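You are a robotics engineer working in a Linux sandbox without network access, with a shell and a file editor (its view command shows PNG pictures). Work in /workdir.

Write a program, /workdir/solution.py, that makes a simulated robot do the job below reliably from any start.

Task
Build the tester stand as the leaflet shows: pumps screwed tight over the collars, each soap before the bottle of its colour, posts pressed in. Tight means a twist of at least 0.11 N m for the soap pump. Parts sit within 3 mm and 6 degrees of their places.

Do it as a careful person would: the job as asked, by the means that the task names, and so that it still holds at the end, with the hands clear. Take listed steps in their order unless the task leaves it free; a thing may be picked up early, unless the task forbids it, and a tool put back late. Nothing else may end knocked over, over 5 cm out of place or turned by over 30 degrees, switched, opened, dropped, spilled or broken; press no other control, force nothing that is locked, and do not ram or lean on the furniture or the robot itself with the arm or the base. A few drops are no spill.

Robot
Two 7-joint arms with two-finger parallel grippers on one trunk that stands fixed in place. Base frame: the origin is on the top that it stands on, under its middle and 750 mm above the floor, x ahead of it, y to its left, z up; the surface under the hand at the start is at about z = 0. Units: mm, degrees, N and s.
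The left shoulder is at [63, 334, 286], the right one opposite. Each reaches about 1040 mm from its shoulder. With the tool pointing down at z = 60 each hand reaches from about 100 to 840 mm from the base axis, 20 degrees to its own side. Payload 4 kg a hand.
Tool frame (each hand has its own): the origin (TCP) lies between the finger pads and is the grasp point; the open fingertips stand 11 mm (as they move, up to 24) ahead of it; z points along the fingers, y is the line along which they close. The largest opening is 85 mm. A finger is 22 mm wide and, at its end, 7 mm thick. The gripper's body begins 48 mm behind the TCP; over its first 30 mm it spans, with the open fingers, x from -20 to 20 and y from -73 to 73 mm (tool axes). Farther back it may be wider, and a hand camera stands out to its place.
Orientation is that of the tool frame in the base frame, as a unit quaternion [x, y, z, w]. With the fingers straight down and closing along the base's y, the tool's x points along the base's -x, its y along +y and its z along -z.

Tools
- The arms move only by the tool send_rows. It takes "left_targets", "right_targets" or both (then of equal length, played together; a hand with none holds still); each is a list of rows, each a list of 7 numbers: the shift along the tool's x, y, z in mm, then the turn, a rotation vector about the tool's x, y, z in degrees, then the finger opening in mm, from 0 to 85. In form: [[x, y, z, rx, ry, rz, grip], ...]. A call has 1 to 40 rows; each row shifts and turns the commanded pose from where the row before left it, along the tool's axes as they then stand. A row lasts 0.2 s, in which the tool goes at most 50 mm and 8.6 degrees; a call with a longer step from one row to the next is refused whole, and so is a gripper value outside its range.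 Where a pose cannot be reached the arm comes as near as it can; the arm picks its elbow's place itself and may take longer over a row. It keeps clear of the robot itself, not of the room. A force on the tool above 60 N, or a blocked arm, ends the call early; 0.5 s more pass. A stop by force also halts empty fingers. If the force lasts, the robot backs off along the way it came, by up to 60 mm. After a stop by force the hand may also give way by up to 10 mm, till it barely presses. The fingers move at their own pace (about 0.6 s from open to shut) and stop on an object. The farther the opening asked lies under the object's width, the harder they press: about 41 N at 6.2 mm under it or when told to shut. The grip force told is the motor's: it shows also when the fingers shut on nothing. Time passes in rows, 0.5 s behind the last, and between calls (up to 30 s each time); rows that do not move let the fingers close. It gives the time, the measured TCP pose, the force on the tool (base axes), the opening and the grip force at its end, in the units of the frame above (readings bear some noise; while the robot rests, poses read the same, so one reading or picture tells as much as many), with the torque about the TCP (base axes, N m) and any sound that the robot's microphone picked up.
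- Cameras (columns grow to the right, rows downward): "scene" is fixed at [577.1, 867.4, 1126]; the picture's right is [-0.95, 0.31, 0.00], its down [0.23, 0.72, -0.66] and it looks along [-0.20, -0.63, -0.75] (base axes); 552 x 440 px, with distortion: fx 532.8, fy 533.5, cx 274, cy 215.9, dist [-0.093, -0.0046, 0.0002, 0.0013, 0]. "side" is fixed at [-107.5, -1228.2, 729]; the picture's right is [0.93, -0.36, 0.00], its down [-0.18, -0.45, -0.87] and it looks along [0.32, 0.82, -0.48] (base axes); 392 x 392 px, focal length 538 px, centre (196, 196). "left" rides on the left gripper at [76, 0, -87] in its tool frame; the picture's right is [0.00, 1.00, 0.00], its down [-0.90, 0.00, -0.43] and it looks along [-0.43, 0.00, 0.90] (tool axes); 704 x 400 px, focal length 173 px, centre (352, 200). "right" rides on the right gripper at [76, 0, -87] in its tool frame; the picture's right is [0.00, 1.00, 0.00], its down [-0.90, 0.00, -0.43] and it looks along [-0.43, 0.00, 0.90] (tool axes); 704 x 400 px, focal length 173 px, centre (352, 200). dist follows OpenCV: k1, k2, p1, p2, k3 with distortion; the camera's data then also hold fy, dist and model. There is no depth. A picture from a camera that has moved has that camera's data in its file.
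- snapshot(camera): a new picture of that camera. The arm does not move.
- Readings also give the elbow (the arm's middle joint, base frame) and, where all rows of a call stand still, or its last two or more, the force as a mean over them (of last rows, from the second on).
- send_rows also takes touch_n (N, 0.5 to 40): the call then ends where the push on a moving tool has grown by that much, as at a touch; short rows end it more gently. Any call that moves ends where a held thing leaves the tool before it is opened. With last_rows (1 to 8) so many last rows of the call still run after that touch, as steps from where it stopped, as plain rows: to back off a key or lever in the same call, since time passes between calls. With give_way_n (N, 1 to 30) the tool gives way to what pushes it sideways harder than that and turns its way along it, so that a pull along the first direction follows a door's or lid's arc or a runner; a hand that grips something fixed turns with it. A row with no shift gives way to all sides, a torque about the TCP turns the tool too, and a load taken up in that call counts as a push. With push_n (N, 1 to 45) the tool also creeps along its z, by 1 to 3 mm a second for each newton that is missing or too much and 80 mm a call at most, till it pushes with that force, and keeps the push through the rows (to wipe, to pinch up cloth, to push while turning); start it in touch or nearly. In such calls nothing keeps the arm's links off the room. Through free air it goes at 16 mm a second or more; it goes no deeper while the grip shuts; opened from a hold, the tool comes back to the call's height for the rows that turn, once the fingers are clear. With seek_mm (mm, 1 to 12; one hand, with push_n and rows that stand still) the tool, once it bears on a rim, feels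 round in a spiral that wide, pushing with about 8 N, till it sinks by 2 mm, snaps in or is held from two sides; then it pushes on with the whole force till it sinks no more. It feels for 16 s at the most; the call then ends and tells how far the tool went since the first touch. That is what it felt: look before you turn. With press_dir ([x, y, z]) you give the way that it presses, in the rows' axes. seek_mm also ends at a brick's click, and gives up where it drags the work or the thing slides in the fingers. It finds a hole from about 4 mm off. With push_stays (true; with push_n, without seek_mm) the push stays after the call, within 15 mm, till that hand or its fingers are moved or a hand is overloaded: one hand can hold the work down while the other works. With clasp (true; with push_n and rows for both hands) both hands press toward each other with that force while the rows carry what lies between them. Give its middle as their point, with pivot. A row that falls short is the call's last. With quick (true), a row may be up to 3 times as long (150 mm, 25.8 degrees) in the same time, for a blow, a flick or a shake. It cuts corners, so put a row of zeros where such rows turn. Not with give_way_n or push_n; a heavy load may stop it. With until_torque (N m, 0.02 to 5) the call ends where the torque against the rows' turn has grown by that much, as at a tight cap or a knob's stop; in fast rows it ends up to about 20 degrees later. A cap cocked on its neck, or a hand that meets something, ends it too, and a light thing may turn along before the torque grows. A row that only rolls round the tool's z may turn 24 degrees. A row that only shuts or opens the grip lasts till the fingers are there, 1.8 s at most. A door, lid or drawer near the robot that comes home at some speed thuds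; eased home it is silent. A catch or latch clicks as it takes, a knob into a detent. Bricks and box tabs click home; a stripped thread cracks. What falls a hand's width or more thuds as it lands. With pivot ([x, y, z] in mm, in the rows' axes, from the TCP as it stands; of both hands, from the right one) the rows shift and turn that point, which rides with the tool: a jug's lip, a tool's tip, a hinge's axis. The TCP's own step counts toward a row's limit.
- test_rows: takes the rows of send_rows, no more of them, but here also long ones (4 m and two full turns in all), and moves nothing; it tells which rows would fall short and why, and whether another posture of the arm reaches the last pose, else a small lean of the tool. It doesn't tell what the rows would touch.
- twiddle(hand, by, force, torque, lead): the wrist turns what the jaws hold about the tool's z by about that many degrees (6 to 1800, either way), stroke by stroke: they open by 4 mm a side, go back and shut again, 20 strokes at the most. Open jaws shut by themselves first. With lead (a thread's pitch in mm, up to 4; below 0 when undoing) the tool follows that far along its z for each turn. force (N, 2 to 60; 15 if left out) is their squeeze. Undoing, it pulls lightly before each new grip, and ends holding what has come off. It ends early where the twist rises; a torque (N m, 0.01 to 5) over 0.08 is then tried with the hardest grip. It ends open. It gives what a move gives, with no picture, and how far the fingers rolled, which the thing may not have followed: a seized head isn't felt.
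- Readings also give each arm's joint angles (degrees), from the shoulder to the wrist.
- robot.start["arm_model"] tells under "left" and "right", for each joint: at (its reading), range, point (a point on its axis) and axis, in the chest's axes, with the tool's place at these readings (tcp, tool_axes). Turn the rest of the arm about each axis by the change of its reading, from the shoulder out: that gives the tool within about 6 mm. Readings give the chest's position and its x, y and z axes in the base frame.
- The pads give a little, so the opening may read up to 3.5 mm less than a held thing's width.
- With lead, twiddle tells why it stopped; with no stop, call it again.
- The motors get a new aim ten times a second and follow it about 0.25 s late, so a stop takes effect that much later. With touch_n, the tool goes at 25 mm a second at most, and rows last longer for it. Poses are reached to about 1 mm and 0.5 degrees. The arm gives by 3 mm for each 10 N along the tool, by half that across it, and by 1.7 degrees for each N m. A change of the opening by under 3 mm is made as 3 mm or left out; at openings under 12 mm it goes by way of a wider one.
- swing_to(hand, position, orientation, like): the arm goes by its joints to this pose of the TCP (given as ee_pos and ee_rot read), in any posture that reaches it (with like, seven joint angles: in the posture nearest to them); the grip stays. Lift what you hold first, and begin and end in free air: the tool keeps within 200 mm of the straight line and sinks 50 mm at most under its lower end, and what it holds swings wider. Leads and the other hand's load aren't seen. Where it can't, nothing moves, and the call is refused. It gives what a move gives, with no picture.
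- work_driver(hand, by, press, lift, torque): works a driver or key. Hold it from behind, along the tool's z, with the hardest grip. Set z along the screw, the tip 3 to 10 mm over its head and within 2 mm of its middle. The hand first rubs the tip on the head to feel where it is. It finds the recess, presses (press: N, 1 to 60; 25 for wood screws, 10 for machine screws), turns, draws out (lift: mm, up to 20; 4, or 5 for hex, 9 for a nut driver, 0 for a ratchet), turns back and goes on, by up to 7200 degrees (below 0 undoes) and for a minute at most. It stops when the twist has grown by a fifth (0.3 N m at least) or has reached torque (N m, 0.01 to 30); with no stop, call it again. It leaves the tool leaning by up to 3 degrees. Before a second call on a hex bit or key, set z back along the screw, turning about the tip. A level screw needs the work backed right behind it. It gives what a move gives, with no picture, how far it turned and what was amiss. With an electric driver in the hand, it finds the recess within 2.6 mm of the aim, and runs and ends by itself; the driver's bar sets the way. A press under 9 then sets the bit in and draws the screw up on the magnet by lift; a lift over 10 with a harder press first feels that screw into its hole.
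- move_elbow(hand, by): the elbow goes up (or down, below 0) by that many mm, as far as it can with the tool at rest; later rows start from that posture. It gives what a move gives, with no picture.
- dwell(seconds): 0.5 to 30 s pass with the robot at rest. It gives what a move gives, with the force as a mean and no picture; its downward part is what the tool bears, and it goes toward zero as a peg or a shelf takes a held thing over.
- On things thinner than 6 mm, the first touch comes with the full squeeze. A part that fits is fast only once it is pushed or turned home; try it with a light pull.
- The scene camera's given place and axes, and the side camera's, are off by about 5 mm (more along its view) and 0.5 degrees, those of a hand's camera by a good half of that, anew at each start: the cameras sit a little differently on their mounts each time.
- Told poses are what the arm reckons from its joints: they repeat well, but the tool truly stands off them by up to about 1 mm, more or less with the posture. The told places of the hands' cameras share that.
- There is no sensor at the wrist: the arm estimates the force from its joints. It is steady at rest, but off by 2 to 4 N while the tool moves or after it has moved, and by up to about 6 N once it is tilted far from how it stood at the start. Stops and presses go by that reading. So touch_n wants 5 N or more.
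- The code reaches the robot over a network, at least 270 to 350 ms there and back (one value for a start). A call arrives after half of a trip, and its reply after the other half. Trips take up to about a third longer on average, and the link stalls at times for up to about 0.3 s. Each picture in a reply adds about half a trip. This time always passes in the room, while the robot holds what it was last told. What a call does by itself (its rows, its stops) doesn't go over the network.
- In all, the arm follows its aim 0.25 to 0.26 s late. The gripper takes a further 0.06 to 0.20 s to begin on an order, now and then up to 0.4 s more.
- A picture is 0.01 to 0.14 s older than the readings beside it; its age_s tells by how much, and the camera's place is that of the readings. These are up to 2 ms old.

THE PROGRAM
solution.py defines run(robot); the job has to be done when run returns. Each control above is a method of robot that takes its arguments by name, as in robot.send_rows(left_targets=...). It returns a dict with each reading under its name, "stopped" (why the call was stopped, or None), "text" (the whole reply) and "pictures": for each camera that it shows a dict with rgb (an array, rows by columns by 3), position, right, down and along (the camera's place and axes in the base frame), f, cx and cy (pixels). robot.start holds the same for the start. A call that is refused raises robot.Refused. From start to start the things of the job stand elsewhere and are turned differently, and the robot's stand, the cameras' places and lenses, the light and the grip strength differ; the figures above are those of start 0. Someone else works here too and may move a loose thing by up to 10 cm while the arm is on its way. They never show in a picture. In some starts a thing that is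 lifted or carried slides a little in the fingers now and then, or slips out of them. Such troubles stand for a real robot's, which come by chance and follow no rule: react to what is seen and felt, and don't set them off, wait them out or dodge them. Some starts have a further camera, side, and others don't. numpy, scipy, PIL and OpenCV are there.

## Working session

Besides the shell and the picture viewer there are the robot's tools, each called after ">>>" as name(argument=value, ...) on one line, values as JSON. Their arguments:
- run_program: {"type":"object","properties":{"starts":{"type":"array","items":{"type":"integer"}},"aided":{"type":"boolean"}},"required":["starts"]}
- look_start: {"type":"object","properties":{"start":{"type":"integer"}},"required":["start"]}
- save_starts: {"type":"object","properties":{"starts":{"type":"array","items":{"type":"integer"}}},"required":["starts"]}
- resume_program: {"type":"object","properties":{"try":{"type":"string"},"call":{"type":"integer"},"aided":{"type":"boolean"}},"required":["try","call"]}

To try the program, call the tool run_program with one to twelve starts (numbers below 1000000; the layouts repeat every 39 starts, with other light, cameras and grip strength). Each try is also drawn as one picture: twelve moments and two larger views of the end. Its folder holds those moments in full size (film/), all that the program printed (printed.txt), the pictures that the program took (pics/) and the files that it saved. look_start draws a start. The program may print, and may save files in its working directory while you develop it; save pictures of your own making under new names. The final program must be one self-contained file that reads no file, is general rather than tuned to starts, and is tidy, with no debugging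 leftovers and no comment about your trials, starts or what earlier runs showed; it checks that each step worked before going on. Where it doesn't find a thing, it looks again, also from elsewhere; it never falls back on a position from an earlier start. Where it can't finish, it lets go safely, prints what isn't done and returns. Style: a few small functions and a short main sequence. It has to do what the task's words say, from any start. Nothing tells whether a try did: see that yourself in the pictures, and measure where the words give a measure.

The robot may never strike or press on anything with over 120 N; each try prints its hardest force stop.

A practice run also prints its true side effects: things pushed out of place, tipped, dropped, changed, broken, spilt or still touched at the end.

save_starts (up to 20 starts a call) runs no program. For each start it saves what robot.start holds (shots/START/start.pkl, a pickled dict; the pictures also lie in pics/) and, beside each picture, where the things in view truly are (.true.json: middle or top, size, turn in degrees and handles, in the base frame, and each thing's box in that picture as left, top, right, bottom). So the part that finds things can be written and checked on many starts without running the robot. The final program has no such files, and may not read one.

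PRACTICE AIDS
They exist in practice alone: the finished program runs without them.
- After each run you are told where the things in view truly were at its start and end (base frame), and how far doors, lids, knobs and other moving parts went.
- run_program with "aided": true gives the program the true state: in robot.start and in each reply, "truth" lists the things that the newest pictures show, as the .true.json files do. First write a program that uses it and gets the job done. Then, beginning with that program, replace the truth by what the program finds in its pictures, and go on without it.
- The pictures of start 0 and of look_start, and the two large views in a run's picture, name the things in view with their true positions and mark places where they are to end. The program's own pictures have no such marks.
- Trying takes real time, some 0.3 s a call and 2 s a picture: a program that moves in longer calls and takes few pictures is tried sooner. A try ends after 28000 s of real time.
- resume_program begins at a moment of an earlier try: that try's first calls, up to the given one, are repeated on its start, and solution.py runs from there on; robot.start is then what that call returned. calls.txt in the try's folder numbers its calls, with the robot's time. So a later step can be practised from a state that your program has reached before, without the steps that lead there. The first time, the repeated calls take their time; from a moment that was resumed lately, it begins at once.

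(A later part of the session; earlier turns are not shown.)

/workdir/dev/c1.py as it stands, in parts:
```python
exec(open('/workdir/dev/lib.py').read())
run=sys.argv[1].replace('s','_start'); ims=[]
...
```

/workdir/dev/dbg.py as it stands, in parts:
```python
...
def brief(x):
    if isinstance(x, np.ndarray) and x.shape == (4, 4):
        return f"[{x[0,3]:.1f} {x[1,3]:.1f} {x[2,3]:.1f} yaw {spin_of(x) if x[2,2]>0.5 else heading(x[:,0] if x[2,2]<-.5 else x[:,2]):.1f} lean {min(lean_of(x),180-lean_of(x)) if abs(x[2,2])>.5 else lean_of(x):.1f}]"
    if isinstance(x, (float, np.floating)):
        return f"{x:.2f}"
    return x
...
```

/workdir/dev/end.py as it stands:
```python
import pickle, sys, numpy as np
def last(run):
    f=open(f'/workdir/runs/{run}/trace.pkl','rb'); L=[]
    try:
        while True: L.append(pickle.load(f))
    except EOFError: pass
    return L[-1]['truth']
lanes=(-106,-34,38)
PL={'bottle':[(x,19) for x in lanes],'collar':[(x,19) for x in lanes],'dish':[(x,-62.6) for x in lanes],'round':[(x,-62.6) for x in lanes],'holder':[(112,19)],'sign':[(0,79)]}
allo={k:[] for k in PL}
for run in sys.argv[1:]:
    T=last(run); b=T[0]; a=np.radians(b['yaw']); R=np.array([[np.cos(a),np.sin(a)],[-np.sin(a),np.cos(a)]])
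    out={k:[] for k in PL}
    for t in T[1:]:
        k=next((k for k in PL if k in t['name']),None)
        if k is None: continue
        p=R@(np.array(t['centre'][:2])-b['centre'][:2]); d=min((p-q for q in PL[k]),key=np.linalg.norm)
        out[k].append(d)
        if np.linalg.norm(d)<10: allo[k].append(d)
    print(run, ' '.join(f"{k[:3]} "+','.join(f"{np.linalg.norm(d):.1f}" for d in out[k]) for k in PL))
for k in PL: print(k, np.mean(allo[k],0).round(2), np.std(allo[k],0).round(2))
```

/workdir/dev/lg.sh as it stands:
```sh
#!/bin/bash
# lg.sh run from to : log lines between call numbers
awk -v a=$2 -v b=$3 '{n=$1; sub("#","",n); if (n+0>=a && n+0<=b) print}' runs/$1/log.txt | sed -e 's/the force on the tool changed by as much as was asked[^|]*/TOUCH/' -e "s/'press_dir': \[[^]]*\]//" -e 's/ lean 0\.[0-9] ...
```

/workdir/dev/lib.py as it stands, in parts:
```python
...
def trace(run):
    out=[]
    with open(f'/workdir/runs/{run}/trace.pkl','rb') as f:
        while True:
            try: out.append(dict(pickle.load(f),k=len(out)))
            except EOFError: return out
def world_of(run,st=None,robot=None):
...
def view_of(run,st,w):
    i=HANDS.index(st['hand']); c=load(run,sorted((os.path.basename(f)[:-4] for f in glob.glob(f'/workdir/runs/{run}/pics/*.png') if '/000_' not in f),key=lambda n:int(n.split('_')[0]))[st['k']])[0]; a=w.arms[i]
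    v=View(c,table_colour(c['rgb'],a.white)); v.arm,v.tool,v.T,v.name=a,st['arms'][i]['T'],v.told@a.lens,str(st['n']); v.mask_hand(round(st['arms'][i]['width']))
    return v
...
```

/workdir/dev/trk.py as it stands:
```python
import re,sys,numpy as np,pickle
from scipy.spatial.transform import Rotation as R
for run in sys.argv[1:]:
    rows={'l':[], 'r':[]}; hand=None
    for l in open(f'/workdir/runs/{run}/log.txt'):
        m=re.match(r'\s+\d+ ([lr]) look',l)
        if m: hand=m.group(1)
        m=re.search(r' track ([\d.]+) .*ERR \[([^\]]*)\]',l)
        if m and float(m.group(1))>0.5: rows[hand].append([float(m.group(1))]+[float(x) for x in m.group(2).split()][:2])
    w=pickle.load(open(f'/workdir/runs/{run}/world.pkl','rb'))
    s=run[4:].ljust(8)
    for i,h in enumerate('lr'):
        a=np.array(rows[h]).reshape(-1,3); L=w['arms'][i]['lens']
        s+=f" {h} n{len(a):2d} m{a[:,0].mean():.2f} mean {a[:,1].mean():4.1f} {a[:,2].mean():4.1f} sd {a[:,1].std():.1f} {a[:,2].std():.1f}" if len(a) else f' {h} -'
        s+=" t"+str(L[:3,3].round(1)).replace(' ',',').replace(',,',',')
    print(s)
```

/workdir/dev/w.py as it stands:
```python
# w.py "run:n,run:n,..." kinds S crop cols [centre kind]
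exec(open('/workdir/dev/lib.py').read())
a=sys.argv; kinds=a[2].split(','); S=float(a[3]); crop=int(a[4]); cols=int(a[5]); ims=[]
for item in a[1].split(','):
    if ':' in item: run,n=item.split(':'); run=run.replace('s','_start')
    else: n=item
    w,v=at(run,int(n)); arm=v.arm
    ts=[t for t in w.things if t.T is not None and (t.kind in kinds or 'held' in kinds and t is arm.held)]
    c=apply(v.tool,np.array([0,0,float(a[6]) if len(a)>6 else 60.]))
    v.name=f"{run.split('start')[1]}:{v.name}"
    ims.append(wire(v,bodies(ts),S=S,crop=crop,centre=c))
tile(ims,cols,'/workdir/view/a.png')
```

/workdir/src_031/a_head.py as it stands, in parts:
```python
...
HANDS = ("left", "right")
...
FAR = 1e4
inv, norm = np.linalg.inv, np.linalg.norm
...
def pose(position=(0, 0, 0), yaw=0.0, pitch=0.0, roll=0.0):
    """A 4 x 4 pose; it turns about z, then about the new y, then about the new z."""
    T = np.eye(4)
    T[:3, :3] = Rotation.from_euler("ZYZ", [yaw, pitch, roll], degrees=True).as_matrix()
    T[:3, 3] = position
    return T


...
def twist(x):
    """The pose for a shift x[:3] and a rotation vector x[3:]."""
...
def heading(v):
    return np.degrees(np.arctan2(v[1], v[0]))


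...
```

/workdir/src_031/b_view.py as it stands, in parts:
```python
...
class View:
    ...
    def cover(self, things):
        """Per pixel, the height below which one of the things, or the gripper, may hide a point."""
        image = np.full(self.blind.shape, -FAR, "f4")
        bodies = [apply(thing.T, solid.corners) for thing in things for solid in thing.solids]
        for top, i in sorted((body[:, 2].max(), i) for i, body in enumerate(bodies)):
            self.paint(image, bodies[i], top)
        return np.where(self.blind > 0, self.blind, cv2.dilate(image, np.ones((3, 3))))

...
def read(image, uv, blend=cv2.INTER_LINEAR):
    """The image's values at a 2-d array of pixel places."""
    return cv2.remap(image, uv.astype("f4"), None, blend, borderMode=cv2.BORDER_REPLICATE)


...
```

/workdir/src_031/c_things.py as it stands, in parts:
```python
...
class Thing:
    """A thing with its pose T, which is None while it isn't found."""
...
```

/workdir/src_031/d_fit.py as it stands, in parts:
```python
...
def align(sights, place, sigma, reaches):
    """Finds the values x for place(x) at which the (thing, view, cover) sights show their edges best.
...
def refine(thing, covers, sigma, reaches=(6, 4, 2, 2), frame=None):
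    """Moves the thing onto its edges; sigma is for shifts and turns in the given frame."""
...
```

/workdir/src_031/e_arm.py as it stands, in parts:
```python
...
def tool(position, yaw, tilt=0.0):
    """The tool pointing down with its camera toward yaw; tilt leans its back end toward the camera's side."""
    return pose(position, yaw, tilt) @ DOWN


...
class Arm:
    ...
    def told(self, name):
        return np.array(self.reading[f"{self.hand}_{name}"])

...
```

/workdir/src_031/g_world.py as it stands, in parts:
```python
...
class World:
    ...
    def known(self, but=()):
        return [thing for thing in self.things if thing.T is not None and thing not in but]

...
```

View /workdir/view/a.png

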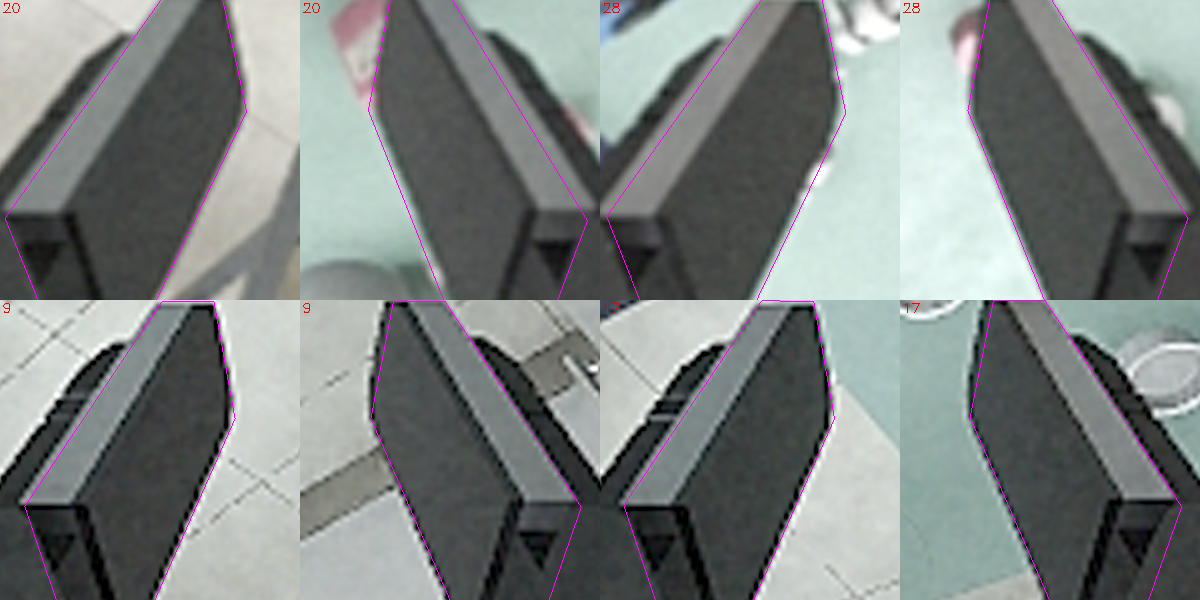

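```bash
cd /workdir; cat > dev/c2.py <<'EOF'
exec(open('/workdir/dev/lib.py').read())
import re
run=sys.argv[1].replace('s','_start'); last=int(sys.argv[2])
tr=trace(run); w0=world_of(run)
tn=[int(l.split()[0][1:]) for l in open(f'/workdir/runs/{run}/log.txt') if ' track ' in l]
def get(st):
    w=world_of(run,st); v=view_of(run,st,w); v.hand=st['hand']; v.cov=v.cover(w.known([w.base])); v.w=st['arms'][HANDS.index(v.hand)]['width']; return v
first=next(i for i,s in enumerate(tr) if s['things'][0][1] is not None)
sv=[get(s) for s in tr[:first]]; tv=[get(s) for s in tr if s['n'] in tn and s['n']<=last]
truth=np.array(tr[-1]['truth'][0]['centre'][:2])
def errs(lens):
    out={'left':[], 'right':[]}
    for v in tv:
        v.T=v.told@lens[HANDS.index(v.hand)]; b=Thing('base',w0.base.T.copy())
        m=refine(b,{v:v.cov},[4,4,0,0,0,1],(8,5,3,2,2)); out[v.hand].append([m,*(b.T[:2,3]-truth)])
    for i,h in enumerate(HANDS):
        a=np.array(out[h]).reshape(-1,3); print('  ',h,len(a),np.array2string(a.mean(0),precision=2),np.array2string(a.std(0),precision=2),np.array2string(Rotation.from_matrix(lens[i][:3,:3]).as_rotvec(degrees=True),precision=2),lens[i][:3,3])
def cal(pv,bv):
    b=Thing('base',w0.base.T.copy()); B=b.T; lens=[None,None]
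    sights=[(Thing("pads", v.tool), v, v.rim - FAR * (v.rim == 0)) for v in pv]+[(b,v,v.cov) for v in bv if norm(v.T[:3,3]-B[:3,3])<620]
    def place(x):
        lens[:]=[twist(o) for o in x[:12].reshape(2,6)]
        for v in pv+bv: v.T=v.told@lens[HANDS.index(v.hand)]
        b.T=B@pose([x[12],x[13],0],x[14])
    print('match',align(sights,place,[4,4,6,.35,.35,.35]*2+[5,5,2],(14,10,6,4,3,2,2)), b.T[:2,3]-truth); return lens
print('as run'); errs([a.lens for a in w0.arms])
print('survey'); errs(cal(sv,sv))
high=[v for v in tv if v.T[2,3]>250 and v.w>80]
print('high',len(high),[int(heading(v.tool[:,0])) for v in high]); errs(cal(sv+high,sv+high))
print('all'); errs(cal(sv+high,sv+tv))
EOF
python3 dev/c2.py 032s37 265; python3 dev/c2.py 032s35 400
```

```text
as run
   left 17 [0.78 0.79 3.55] [0.09 1.05 1.92] [-0.61 -0.34 -0.37] [ 3.1 -1.9  3.2]
   right 9 [0.89 0.08 2.03] [0.06 0.38 0.42] [-0.17  0.13 -0.45] [-0.1 -1.  -1.8]
survey
match 0.6678856386801212 [-1.6  4.5]
   left 17 [0.78 0.79 3.56] [0.09 1.05 1.92] [-0.62 -0.35 -0.37] [ 3.1 -1.9  3.2]
   right 9 [0.89 0.07 2.03] [0.06 0.38 0.42] [-0.17  0.13 -0.45] [-0.1 -1.  -1.8]
high 6 [-24, -23, -24, -24, -24, -23]
match 0.7005228064632314 [1.1 0.4]
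   left 17 [0.92 1.11 0.31] [0.06 0.18 0.46] [ 0.03  0.07 -0.25] [ 2.3 -0.3  2.6]
   right 9 [0.85 0.95 0.98] [0.08 0.16 0.27] [-0.32  0.34  0.14] [ 0.2 -1.3 -1.7]
all
match 0.7861159493664397 [1. 1.]
   left 17 [0.91 1.1  0.64] [0.06 0.17 0.44] [-0.01 -0.04 -0.2 ] [ 2.5 -0.4  2.7]
   right 9 [0.89 1.01 1.08] [0.06 0.16 0.28] [-0.29  0.28  0.09] [ 0.4 -0.9 -2.3]
as run
   left 31 [ 0.92  0.32 -0.45] [0.06 0.98 0.52] [-0.08 -0.09 -0.14] [-0.6 -2.1 -6.8]
   right 10 [ 0.84  1.12 -0.12] [0.06 0.32 0.27] [ 0.01 -0.06  0.17] [-2.6 -2.5 -4.2]
survey
match 0.7087336332482356 [ 1.6 -0.1]
   left 31 [ 0.92  0.33 -0.46] [0.06 0.98 0.52] [-0.08 -0.09 -0.14] [-0.6 -2.1 -6.8]
   right 10 [ 0.84  1.13 -0.12] [0.06 0.32 0.27] [ 0.01 -0.06  0.17] [-2.6 -2.5 -4.2]
high 13 [-85, -85, 55, -25, -25, -25, -25, -25, -25, -34, -34, -34, -34]
match 0.7575194689780652 [0.4 0. ]
   left 31 [ 0.94  0.16 -0.18] [0.05 0.68 0.44] [-0.3  -0.1  -0.07] [-0.9 -2.6 -7.1]
   right 10 [ 0.79  0.67 -0.28] [0.05 0.33 0.42] [-0.02 -0.08  0.01] [-2.8 -2.4 -3.7]
all
match 0.7971432072277101 [0.1 0. ]
   left 31 [ 0.94 -0.16 -0.08] [0.04 0.53 0.37] [-0.34 -0.13  0.04] [-0.8 -2.5 -7. ]
   right 10 [ 0.89  0.25 -0.22] [0.04 0.32 0.6 ] [-0.   -0.18  0.09] [-2.9 -1.5 -4.5]
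```

```bash
cd /workdir; grep -E "STEP pump|TROUBLE|find pump" runs/032_start37/log.txt | sed -e 's/ c[0-9]* / /' -e 's/ lean 0\.[0-9]\]/]/g' -e 's/  */ /g' -e 's/ t[0-9]* / /' | cut -c1-110 | awk 'NR<=4 || NR>22' | head -70
```

```text
#28 find pump 0.34 [385.8 337.1 24.2 yaw 103.9 lean 92.5] moved None 23
#28 find pump 0.32 [313.8 443.5 19.4 yaw 128.3 lean 91.4] moved None 23
#28 find pump 0.23 [130.2 12.8 88.2 yaw -104.8 lean 7.9] moved None 23
#83 find pump 0.56 [386.8 334.9 18.4 yaw 103.9 lean 95.9] moved 6.26 2
#287 find pump 0.23 [327.3 428.8 33.5 yaw 128.6 lean 79.0] moved None 17
#287 find pump 0.33 [442.4 159.4 92.3 yaw -8.3 lean 1.3] moved 1.02 20
#287 find pump 0.27 [323.1 432.5 29.9 yaw 129.8 lean 84.5] moved 6.63 16
#287 STEP pump at [-106, 19] [442.4 159.4 92.3 yaw -8.3 lean 1.3] [ 1.5 inf 10.1] inf None
#289 find pump 0.24 [442.5 159.5 92.0 yaw -10.0 lean 1.5] moved 0.40 15
#295 find pump 0.30 [442.4 158.4 92.1 yaw -10.9] moved 1.10 17
#322 TROUBLE pump at [-106, 19] the base is not where it was 
#332 TROUBLE pump at [-106, 19] the base is not where it was 
#342 TROUBLE pump at [-106, 19] the base is not where it was 
#353 TROUBLE pump at [-106, 19] the base is not where it was 
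#357 TROUBLE pump at [-106, 19] the pump is not on its bottle 
#370 find pump 0.19 [530.4 149.7 86.4 yaw 124.5 lean 1.0] moved None 17
#370 find pump 0.19 [337.3 414.9 66.4 yaw 128.5 lean 115.7] moved None 16
#370 STEP pump at [-34, 19] [323.1 432.5 29.9 yaw 129.8 lean 84.5] [inf 6.8] 7.56 None
#372 find pump 0.22 [304.3 457.0 52.9 yaw 127.7 lean 71.5] moved 38.46 5
#378 find pump 0.09 [315.1 447.4 24.1 yaw 126.5 lean 80.1] moved 26.91 14
#378 TROUBLE pump at [-34, 19] the pump is not where it was 
#390 find pump 0.25 [348.6 404.5 84.8 yaw -69.0 lean 3.0] moved None 13
#390 find pump 0.21 [530.8 149.1 85.6 yaw 5.3 lean 1.1] moved None 10
#390 find pump 0.26 [348.6 404.4 84.9 yaw -68.8 lean 3.5] moved 0.13 15
#390 find pump 0.25 [534.8 150.2 87.0 yaw -11.9 lean 5.6] moved None 10
#390 STEP pump at [-34, 19] [534.8 150.2 87.0 yaw -11.9 lean 5.6] [0.8 5. 0.6] inf None
#392 find pump 0.31 [539.1 151.1 86.6 yaw -11.2 lean 3.6] moved 4.46 14
#398 find pump 0.32 [508.2 148.8 56.6 yaw -1.4 lean 91.2] moved 43.08 9
#405 find pump 0.18 [476.1 164.8 50.6 yaw -133.7 lean 36.1] moved 36.61 12
#405 TROUBLE pump at [-34, 19] the pump is not where it was 
#417 find pump 0.24 [543.9 148.9 86.8 yaw -15.4 lean 3.8] moved None 12
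#417 find pump 0.28 [544.5 149.5 87.9 yaw -15.9 lean 3.5] moved 1.38 12
#417 STEP pump at [-34, 19] [544.5 149.5 87.9 yaw -15.9 lean 3.5] [0.7 5. 0.5] inf None
#419 find pump 0.29 [541.8 145.0 86.4 yaw -21.8 lean 5.8] moved 5.51 15
#425 find pump 0.26 [508.2 148.3 52.3 yaw -0.5 lean 79.9] moved 49.08 9
#430 find pump 0.19 [524.1 142.9 69.0 yaw 116.9 lean 21.7] moved 20.71 11
#430 TROUBLE pump at [-34, 19] the pump is not where it was 
#443 find pump 0.27 [544.8 150.1 88.1 yaw 0.9 lean 3.1] moved None 13
#443 find pump 0.27 [545.3 150.3 88.4 yaw 0.8 lean 3.9] moved 0.58 13
#443 STEP pump at [-34, 19] [545.3 150.3 88.4 yaw 0.8 lean 3.9] [0.7 5. 0.6] inf None
#445 find pump 0.25 [539.5 145.8 85.1 yaw -11.0] moved 8.07 14
#451 find pump 0.18 [508.8 150.2 52.5 yaw -4.0 lean 77.3] moved 45.28 11
#451 TROUBLE pump at [-34, 19] the pump is not where it was 
#463 find pump 0.20 [508.2 149.9 55.3 yaw -0.7 lean 86.9] moved None 18
#463 find pump 0.24 [550.3 151.0 89.2 yaw -13.1 lean 10.2] moved None 17
#463 STEP pump at [-34, 19] [348.6 404.4 84.9 yaw -68.8 lean 3.5] [0.7 5. 1.2] inf None
#465 find pump 0.43 [327.1 437.6 41.8 yaw 125.1 lean 76.7] moved 58.51 5
#471 find pump 0.11 [321.2 443.9 36.4 yaw 61.6 lean 52.9] moved 9.59 9
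#471 TROUBLE pump at [-34, 19] the pump is not where it was 
#483 find pump 0.50 [315.9 444.3 18.9 yaw 128.4 lean 93.1] moved 2.35 2
#483 find pump 0.34 [110.8 352.8 13.4 yaw 125.4 lean 89.7] moved None 15
#483 find pump 0.34 [110.8 352.8 13.5 yaw 125.2 lean 89.3] moved 0.11 16
#483 find pump 0.49 [315.9 444.3 19.0 yaw 128.5 lean 93.5] moved 0.19 2
#483 STEP pump at [-34, 19] [550.3 151.0 89.2 yaw -13.1 lean 10.2] [inf 5.1 1.2] inf None
#485 find pump 0.39 [526.6 145.7 53.9 yaw 1.3 lean 14.4] moved 42.87 15
#491 find pump 0.20 [509.0 151.3 53.9 yaw -5.1 lean 85.9] moved 18.51 14
#491 TROUBLE pump at [-34, 19] the pump is not where it was 
#503 find pump 0.22 [549.8 149.8 90.1 yaw -13.8 lean 8.0] moved None 14
#503 find pump 0.17 [473.1 150.6 67.5 yaw 57.5 lean 9.7] moved None 15
#503 STEP pump at [-34, 19] [315.9 444.3 19.0 yaw 128.5 lean 93.5] [inf 5.1] 5.66 None
#505 find pump 0.43 [317.4 441.4 15.4 yaw 127.5 lean 93.2] moved 4.85 2
#511 find pump 0.44 [316.4 442.3 15.2 yaw 127.6 lean 90.8] moved 0.74 2
#589 STEP pump at [38, 19] [110.8 352.8 13.5 yaw 125.2 lean 89.3] [inf] 14.13 None
#593 find pump 0.53 [109.9 353.0 13.3 yaw 125.7 lean 90.2] moved 0.95 2
#597 find pump 0.48 [111.2 351.6 15.3 yaw 125.6 lean 90.5] moved 3.07 2
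#601 TROUBLE pump at [38, 19] the pump does not come up 
#616 find pump 0.20 [550.7 147.9 89.5 yaw -21.0 lean 4.3] moved None 13
#616 find pump 0.21 [550.8 148.1 89.9 yaw -11.2 lean 3.9] moved None 15
#616 STEP pump at [38, 19] [110.7 351.6 8.4 yaw 125.7 lean 90.5] [inf] 13.72 None
#618 find pump 0.29 [108.1 350.3 13.5 yaw 125.5 lean 89.8] moved 5.97 22
```

```bash
cd /workdir; dev/lg.sh 032_start37 590 604 190 | grep -v look; python3 dev/w.py 032s37:591,593,597 pump,column 2 420 3 90
```

```text
 590 t1999 l [162.1 714.6 341.0 yaw 75.4] w85.1 F[ 0.6 -0.8 0.9] q3 41 q7 10 
 591 t2008 r [333.7 212.2 161.5 yaw -59.6 lean 17.0] w84.7 F[-0.6 1.3 1.1] q3 28 q7 -95 
 592 t2010 r [154.4 298.6 161.8 yaw -57.9 lean 19.4] w84.7 F[-0.8 0.2 0.6] q3 26 q7 -112 
#593 t2010 find pump 0.53 [109.9 353.0 13.3 yaw 125.7 lean 90.2] moved 0.95 2
#593 t2010 plan pump [109.8 353.1 13.1 yaw 125.7 lean 90.4] ERR [1.9 5.5 1.2] tilt 90 10.66 right [153.4 299.4 32.6 yaw -57.5 lean 18.8] [101.3 190.0 33.9 yaw -180.0 lean 15.0] 4.60
 594 t2017 r [209.4 339.2 96.9 yaw -57.8 lean 19.1] w84.7 F[-0.7 0.9 1.6] q3 24 q7 -114 
 596 t2020 r [153.0 299.2 82.5 yaw -57.3 lean 19.0] w84.7 F[ 0.3 -0.4 0.4] q3 23 q7 -108 
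#597 t2020 find pump 0.48 [111.2 351.6 15.3 yaw 125.6 lean 90.5] moved 3.07 2
#597 t2020 plan pump [111.2 351.5 15.3 yaw 125.7 lean 90.5] ERR [3.3 3.9 3.5] tilt 90 10.65 right [154.8 297.8 35.1 yaw -57.5 lean 18.7] [101.3 190.0 33.9 yaw -180.0 lean 15.0] 4.60
 598 t2026 r [153.2 299.4 82.9 yaw -57.3 lean 18.9] w14.4 F[ 0.5 -0.4 0.6] q3 23 q7 -108 
 599 t2030 r T8 [155.4 297.6 34.4 yaw -57.5 lean 18.8] w14.4 F[-0.7 0.5 1.7] q3 23 q7 -106 
 600 t2031 r [155.4 297.7 34.7 yaw -57.6 lean 18.9] w4.4 F[-0.6 0.6 2.1] q3 23 q7 -106 
 601 t2034 r T9 [153.8 297.7 64.3 yaw -57.6 lean 18.7] w4.4 F[-1.4 2.4 -1.1] q3 24 q7 -107 stopped in row 11 (right hand): TOUCH
#601 t2034 TROUBLE pump at [38, 19] the pump does not come up 
 602 t2036 r T9 [154.3 298.0 65.2 yaw -57.8 lean 18.6] w4.4 F[-1.2 3. -0.2] q3 24 q7 -108 stopped in row 4 (right hand): TOUCH
 603 t2039 r T6 [154.6 297.6 27.8 yaw -57.6 lean 19.0] w4.4 F[-1.6 0. 2.2] q3 22 q7 -106 stopped in row 11 (right hand): TOUCH
 604 t2041 r [154.7 298.1 28.5 yaw -57.6 lean 19.0] w10.8 F[-1.1 2.1 3.1] q3 22 q7 -106 
```

View /workdir/view/a.png

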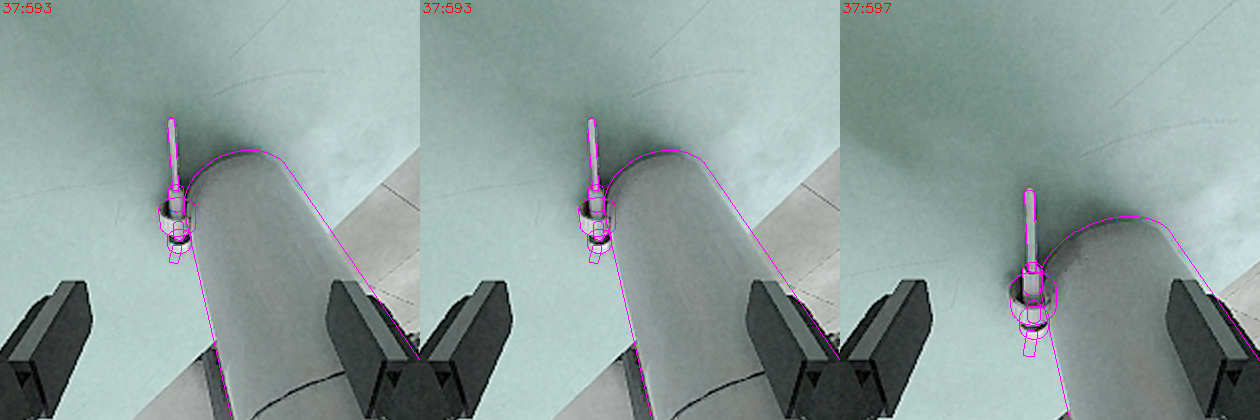

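```bash
cd /workdir; n=$(grep -m1 "STEP pump at \[38" runs/032_start4/log.txt | cut -d' ' -f1 | tr -d '#'); dev/lg.sh 032_start4 $n $((n+32)) 200 | grep -v " look" | head -42
```

```text
#290 t1017 track 0.96 [-0.5 0.3] ERR [ 1.5 -0.6 0. ] tilt 0 0.00
#290 t1017 host 0.81 [-0.1 -0. ] 
#290 t1017 pump 1.00 0.99 0.00 [-0.2 -0.1 82.1 yaw 176.1] nozzle -93.00 -93.91
#290 t1017 STEP pump at [38, 19] [590.4 162.7 15.3 yaw -168.8 lean 81.1] [inf] 9.88 None
 291 t1030 l [654.4 175.2 189.5 yaw 11.3 lean 9.3] w84.9 F[ 0.8 1.2 -0.9] q3 19 q7 -18 
#292 t1030 find pump 0.51 [602.8 165.4 37.6 yaw -169.3 lean 105.9] moved 25.69 6
#292 t1030 plan pump [603.5 165.4 37.9 yaw -169.1 lean 103.4] 8.11 left [649.9 174.4 70.2 yaw 10.9 lean 1.6] [465.1 399.4 34.9 yaw 90.0 lean 15.0] 4.60
 293 t1037 l [662.4 105.9 294.1 yaw 11.0 lean 1.3] w84.9 F[ 0.4 0.7 -0.4] q3 20 q7 -27 
 295 t1041 l [637.2 242.3 183.8 yaw 10.8 lean 1.8] w84.9 F[ 1.1 -0.9 0.4] q3 21 q7 -9 
 297 t1044 l [649.7 173.9 138.7 yaw 10.8 lean 1.7] w84.9 F[ 0.5 -0.3 0.4] q3 20 q7 -15 
#298 t1044 find pump 0.37 [588.4 162.3 16.8 yaw -168.7 lean 83.5] moved 26.14 10
#298 t1044 plan pump [589.4 162.6 17.9 yaw -168.8 lean 81.1] ERR [0.4 4.6 5.5] tilt 79 8.78 left [654.5 175.5 28.0 yaw 11.2 lean 8.9] [465.1 409.9 34.6 yaw 90.0] 4.60
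 299 t1054 l [640.6 244.6 122.8 yaw 11.3 lean 8.9] w84.9 F[ 1. -1.3 -0.7] q3 18 q7 -9 
 301 t1058 l [654.9 176.2 122.0 yaw 11.4 lean 8.9] w84.9 F[1.6 0. 0.5] q3 18 q7 -16 
#302 t1058 find pump 0.44 [588.5 162.5 18.3 yaw -169.0 lean 79.7] moved 0.99 2
#302 t1058 plan pump [589.4 162.7 18.3 yaw -168.9 lean 79.9] ERR [0.3 4.6 5.6] tilt 79 8.78 left [654.7 175.4 27.0 yaw 11.1 lean 10.1] [465.1 409.9 34.6 yaw 90.0] 4.60
 303 t1063 l [654.8 176.0 122.4 yaw 11.4 lean 8.9] w14.4 F[ 1.5 -0.4 1.3] q3 18 q7 -16 
 304 t1068 l T8 [653.5 175.1 26.9 yaw 11.0 lean 9.9] w14.4 F[-1.2 -0.8 0.4] q3 18 q7 -14 
 305 t1069 l [654.8 174.9 28.7 yaw 10.8 lean 10.0] w0.0 F[1.7 1.3 3.3] q3 18 q7 -14 
#305 t1069 TROUBLE pump at [38, 19] the fingers did not get hold of the pump 
 306 t1071 l [654.0 174.8 27.7 yaw 10.8 lean 10.0] w8.1 F[-0.1 0.7 -0.4] q3 18 q7 -14 
 307 t1073 l [654.0 175.2 87.3 yaw 10.8 lean 10.0] w8.1 F[-1.4 -3. 0.7] q3 18 q7 -15 
#307 t1073 STEP pump at [38, 19] [589.4 162.7 18.3 yaw -168.9 lean 79.9] [inf] 10.08 None
 308 t1088 l [653.9 175.4 157.0 yaw -168.8 lean 10.3] w85.2 F[ 0.3 -0.3 0.7] q3 -16 q7 151 
#309 t1088 find pump 0.42 [588.4 160.6 18.0 yaw -168.8 lean 77.3] moved 2.31 2
#309 t1088 plan pump [588.2 160.6 17.4 yaw -168.8 lean 76.6] ERR [-1. 2.5 3.8] tilt 79 inf None None None None
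#309 t1088 TROUBLE pump at [38, 19] no hand gets at the pump 
 310 t1094 l [653.9 175.2 157.1 yaw -168.7 lean 10.3] w85.2 F[ 0.5 -0.3 0.6] q3 -16 q7 151 
 311 t1096 l [654.3 175.3 216.9 yaw -168.8 lean 10.2] w85.2 F[ 1.2 -2.6 -2. ] q3 -17 q7 151 
#311 t1096 STEP pump at [38, 19] [588.2 160.6 17.4 yaw -168.8 lean 76.6] [inf] inf None
 312 t1123 l [525.8 290.0 233.0 yaw -4.8] w85.2 F[ 1.1 -0.6 0. ] q3 22 q7 9 
 314 t1127 l [648.6 180.9 232.4 yaw -14.2] w85.2 F[2.2 0.7 1.4] q3 17 q7 7 
 316 t1130 l [529.3 185.7 233.0 yaw -17.1] w85.2 F[ 2.1 0.9 -0.4] q3 18 q7 8 
 318 t1133 l [411.3 191.2 233.7 yaw -21.8] w85.2 F[ 0.8 -1.2 -0.3] q3 16 q7 5 
 320 t1137 l [535.6 78.0 231.7 yaw -28.1] w85.2 F[ 0.7 0.4 -0.3] q3 14 q7 6 
#321 t1137 find post 0.20 [572.7 212.3 4.0 yaw 42.3] moved 0.81 2
#321 t1137 find post 0.17 [540.2 179.4 4.0 yaw 46.6] moved 4.41 2
#321 t1137 find pump 0.49 [589.2 162.3 17.9 yaw -169.1 lean 78.4] moved 2.02 2
#321 t1137 find post 0.20 [572.7 212.3 4.0 yaw 42.2] moved 0.02 2
#321 t1137 find post 0.18 [540.1 179.5 4.0 yaw 47.8] moved 0.14 2
#321 t1137 find pump 0.49 [589.3 162.3 17.9 yaw -169.1 lean 78.5] moved 0.06 2
#321 t1137 TROUBLE pump at [38, 19] no hand gets at the pump 
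```

```bash
cd /workdir; python3 dev/w.py 032s4:298,302,309,315,317,321 pump 4 400 3 110; python3 - <<'EOF'
exec(open('/workdir/dev/lib.py').read())
tr=trace('032_start4')
for s in tr:
    if s['n'] in (28,29,298,309): print(s['n'],[t for t in s['truth'] if 'pump' in t['name']])
w=world_of('032_start4',next(s for s in tr if s['n']==309))
for t in w.known():
    if t.kind in('rack','leaflet','post','pump','base'): print(t.kind,brief(t.T))
EOF
```

```text
28 [{'name': 'soap pump', 'centre': [604.0, 161.0, 10.0], 'size': [29.0, 38.0, 112.0], 'yaw': -67.0, 'tilt': 79, 'foot_top_z': [-25.0, 44.0]}]
298 [{'name': 'soap pump', 'centre': [604.0, 161.0, 10.0], 'size': [29.0, 38.0, 112.0], 'yaw': -67.0, 'tilt': 79, 'foot_top_z': [-25.0, 44.0]}]
309 [{'name': 'soap pump', 'centre': [604.0, 161.0, 10.0], 'size': [29.0, 38.0, 112.0], 'yaw': -68.0, 'tilt': 79, 'foot_top_z': [-25.0, 44.0]}]
base [332.5 87.4 0.0 yaw -132.3 lean 0.0]
leaflet [493.3 -67.9 0.0 yaw -45.0 lean 0.0]
rack [614.2 253.8 0.0 yaw 45.1 lean 0.0]
post [573.5 212.5 4.0 yaw 43.2 lean 0.0]
post [544.6 179.5 4.0 yaw 44.6 lean 0.0]
pump [417.6 153.2 97.4 yaw 128.4 lean 0.0]
pump [369.1 99.8 92.5 yaw 133.8 lean 0.0]
pump [589.4 162.7 18.3 yaw -168.9 lean 79.9]
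```

View /workdir/view/a.png

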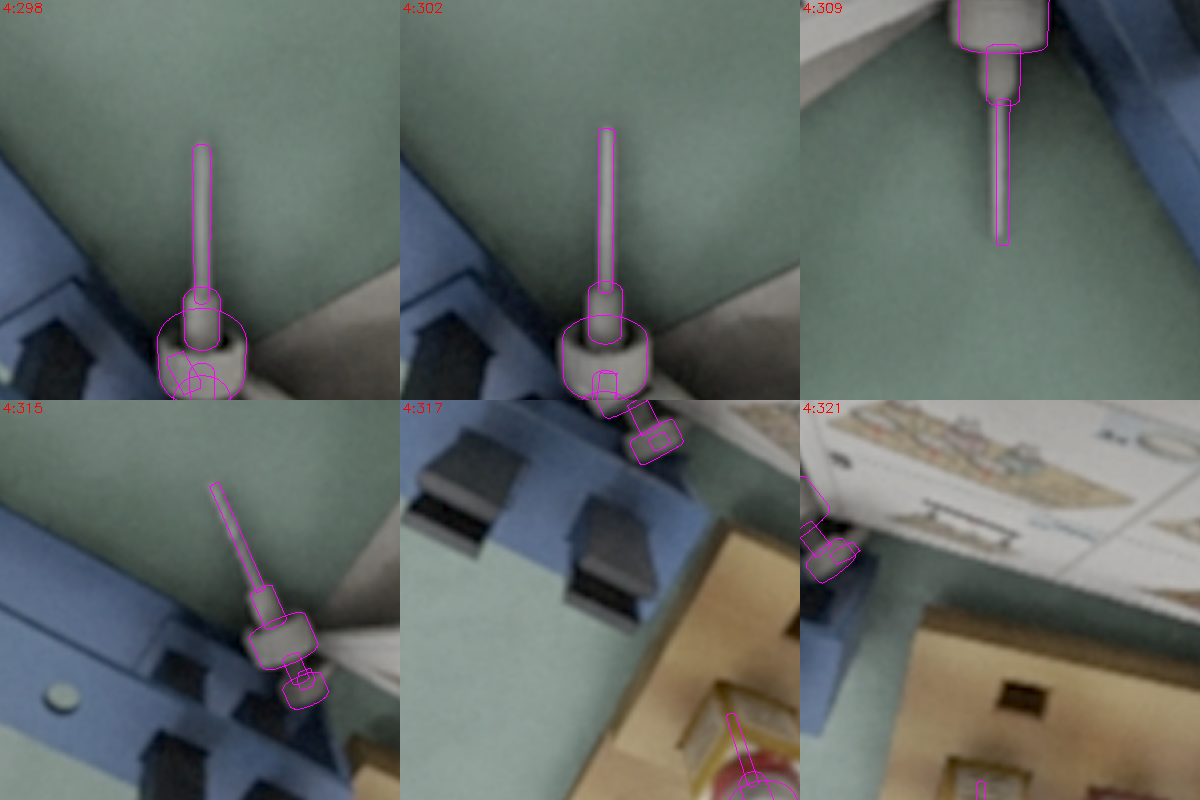

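```bash
cd /workdir; for r in 33 1 38 12; do n=$(grep -m1 -E "TROUBLE pump" runs/032_start$r/log.txt | cut -d' ' -f1 | tr -d '#'); echo "== $r"; m=$(awk -v n=$n '/STEP pump/{k=$1; sub("#","",k); if (k+0<n) m=k} END{print m}' runs/032_start$r/log.txt); dev/lg.sh 032_start$r $m $n 250 | grep -E "^#" | grep -vE " (track|host|find) " | sed -e 's/ t[0-9]* / /' | cut -c1-185 | tail -13; done
```

```text
== 33
#187 pump 1.00 0.99 0.00 [0.0 -0.0 80.6 yaw 177.0] nozzle -93.00 -93.05
#187 STEP pump at [-34, 19] [268.4 484.9 14.8 yaw 152.0 lean 90.5] [6.3 inf] 6.56 None
#190 plan pump [267.0 485.0 12.7 yaw 151.8 lean 89.7] ERR [-2.3 -2.4 0.6] tilt 90 6.75 left [259.1 493.2 29.4 yaw -28.2 lean 12.0] [247.6 100.6 109.5 yaw -120.4 lean 90.0] 28.70
#196 plan pump [267.9 484.5 14.7 yaw 152.2 lean 90.4] ERR [-1.4 -2.7 2.8] tilt 90 5.77 left [249.5 498.1 30.6 yaw -19.5 lean 37.1] [253.2 94.0 121.0 yaw 29.6 lean 55.0] 28.70
#202 plan pump [267.5 484.8 14.8 yaw 152.1 lean 90.5] ERR [-1.8 -2.5 2.9] tilt 90 5.68 left [249.1 498.4 30.6 yaw -19.5 lean 37.3] [253.2 94.0 121.0 yaw 29.6 lean 55.0] 28.70
#208 hold pump 0.31 ERR [ 2.4 -3.8 -1.4] tilt 1 [ 0.2 0.1 -1.8] -0.10
#210 hold pump 0.32 ERR [ 3.5 -3.5 -0.7] tilt 1 [-0.2 0. -1.8] 0.07
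#211 short 5.32 5.32 [-0.6 0. ]
#216 pump 0.19 0.98 0.00 [-0.3 0.3 91.4 yaw -120.0] nozzle 150.00 150.00
#216 TROUBLE pump at [-34, 19] the pump is not on its bottle 
== 1
#136 sits collar 0.96 ERR [ 1.2 0.4 -0.8] tilt 0 0.72 0.42 0.35 [ 0.3 -0. -0.8]
#136 STEP pump at [-106, 19] [266.6 340.2 23.8 yaw 18.8 lean 72.9] [3.9 3.7 inf] inf None
#139 plan pump [291.1 482.9 57.2 yaw -96.0 lean 67.5] 4.49 right [287.0 464.3 75.9 yaw 95.0 lean 31.9] [362.9 113.1 123.1 yaw 134.9 lean 37.0] 28.70
#145 plan pump [394.1 377.7 14.0 yaw -161.8 lean 91.2] 4.54 right [374.1 371.1 27.5 yaw 18.2 lean 36.2] [356.2 105.9 119.3 yaw 179.9 lean 55.0] 28.70
#149 plan pump [394.9 377.8 13.9 yaw -162.4 lean 90.3] 4.26 right [375.0 371.5 27.7 yaw 17.6 lean 35.3] [356.2 105.9 119.3 yaw 179.9 lean 55.0] 28.70
#152 draw out 24 0.45 [-37.4 -59.2 4. ]
#157 hold pump 0.16 [0.3 0.1 0.9] -0.02
#159 hold pump 0.14 [-0.6 0. -0.6] 0.17
#160 short 4.58 4.58 [0. 0.2]
#164 pump 0.17 0.99 0.00 [0.3 0.1 91.6 yaw 43.0] nozzle 132.00 132.97
#164 TROUBLE pump at [-106, 19] the pump is not on its bottle 
== 38
#208 STEP pump at [-34, 19] [334.1 357.8 16.8 yaw -95.9 lean 91.7] [inf 4.9] inf None
#210 plan pump [333.4 357.8 14.3 yaw -95.6 lean 88.0] ERR [3.9 0.2 1.8] tilt 90 4.78 right [331.8 341.6 30.9 yaw 84.4 lean 18.0] [442.0 154.1 115.3 yaw 115.8 lean 110.0] 28.70
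#216 plan pump [333.6 358.1 15.5 yaw -95.9 lean 89.2] ERR [4.2 0.5 3.2] tilt 90 4.08 right [331.5 337.6 29.7 yaw 84.1 lean 34.2] [437.6 154.8 119.3 yaw -79.2 lean 55.0] 28.70
#222 hold pump 0.28 ERR [-4.2 -3.2 1.3] tilt 13 [0.2 0.2 3.4] -0.08
#224 hold pump 0.32 ERR [-3.4 -2.7 2.3] tilt 12 [0.1 0.1 0.4] -0.02
#225 short 63.06 63.06 [0.5 0.7]
#228 hold pump 0.30 ERR [-4.3 -1.8 4.3] tilt 15 [0.2 0.3 2.9] -0.04
#230 hold pump 0.32 ERR [-4.7 -1.2 4.5] tilt 15 [0.1 0.3 0. ] -0.01
#231 short 65.97 65.97 [-0.1 0.3]
#234 hold pump 0.33 ERR [-5.7 4.4 3.2] tilt 28 [0.2 0.1 0.3] 0.03
#236 hold pump 0.41 ERR [-5.7 4.2 2.8] tilt 29 [0.3 0.2 0.9] -0.01
#238 short 25.57 22.87 [-2.3 -0.4]
#239 TROUBLE pump at [-34, 19] the pump does not go into its place 
== 12
#318 plan pump [318.2 219.8 13.8 yaw -46.4 lean 89.1] ERR [-2.5 -1. -3.4] tilt 89 4.81 right [329.6 207.7 30.1 yaw 133.6 lean 19.1] [257.6 6.0 115.3 yaw 165.6 lean 110.0] 28.70
#324 plan pump [318.2 219.7 14.1 yaw -46.5 lean 88.4] ERR [-2.4 -1.1 -3.3] tilt 89 4.72 right [335.9 206.1 30.8 yaw 125.4 lean 35.2] [256.4 1.9 121.0 yaw -29.4 lean 55.0] 28.70
#330 plan pump [318.1 219.9 14.0 yaw -46.5 lean 88.4] ERR [-2.6 -0.9 -3.4] tilt 89 2.78 right [332.1 205.1 28.5 yaw 133.5 lean 33.4] [255.6 6.5 119.3 yaw -14.4 lean 55.0] 28.70
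#336 hold pump 0.04 ERR [-3.1 6.3 -1.8] tilt 6 [0.1 0. 0.6] 0.01
#338 hold pump 0.08 ERR [-4. 6.4 -6.8] tilt 6 [-0.1 -0. -4. ] -0.03
#339 short 74.85 74.85 [0.6 0.2]
#342 hold pump 0.06 ERR [-1.2 5.2 -3.8] tilt 6 [-0.1 0. -1.7] -0.00
#344 hold pump 0.06 ERR [-1.8 5.4 -1.9] tilt 7 [-0.1 0. 0.1] 0.02
#345 short 74.63 74.63 [ 0.5 -0.2]
#348 hold pump 0.09 ERR [-5.9 6.7 -2.5] tilt 8 [-0.1 -0. 0.6] 0.03
#350 hold pump 0.12 ERR [-5.2 7. -0.2] tilt 8 [-0.2 -0. 2.7] 0.01
#351 short 74.43 74.43 [0.2 0.7]
#352 TROUBLE pump at [38, 19] the pump does not go into its place 
```

```bash
cd /workdir; python3 dev/w.py 032s33:216,032s1:164 pump 8 300 4 170 >/dev/null; cp view/a.png view/b.png; python3 dev/w.py 032s38:222,224,032s12:336,338 held 3 300 4 45; python3 - <<'EOF'
import cv2,numpy as np
a=cv2.imread('/workdir/view/a.png'); b=cv2.imread('/workdir/view/b.png'); print(a.shape,b.shape)
w=max(a.shape[1],b.shape[1]); cv2.imwrite('/workdir/view/a.png',np.vstack([np.pad(x,((0,0),(0,w-x.shape[1]),(0,0))) for x in (a,b)]))
EOF
```

```text
(300, 1200, 3) (300, 1200, 3)
```

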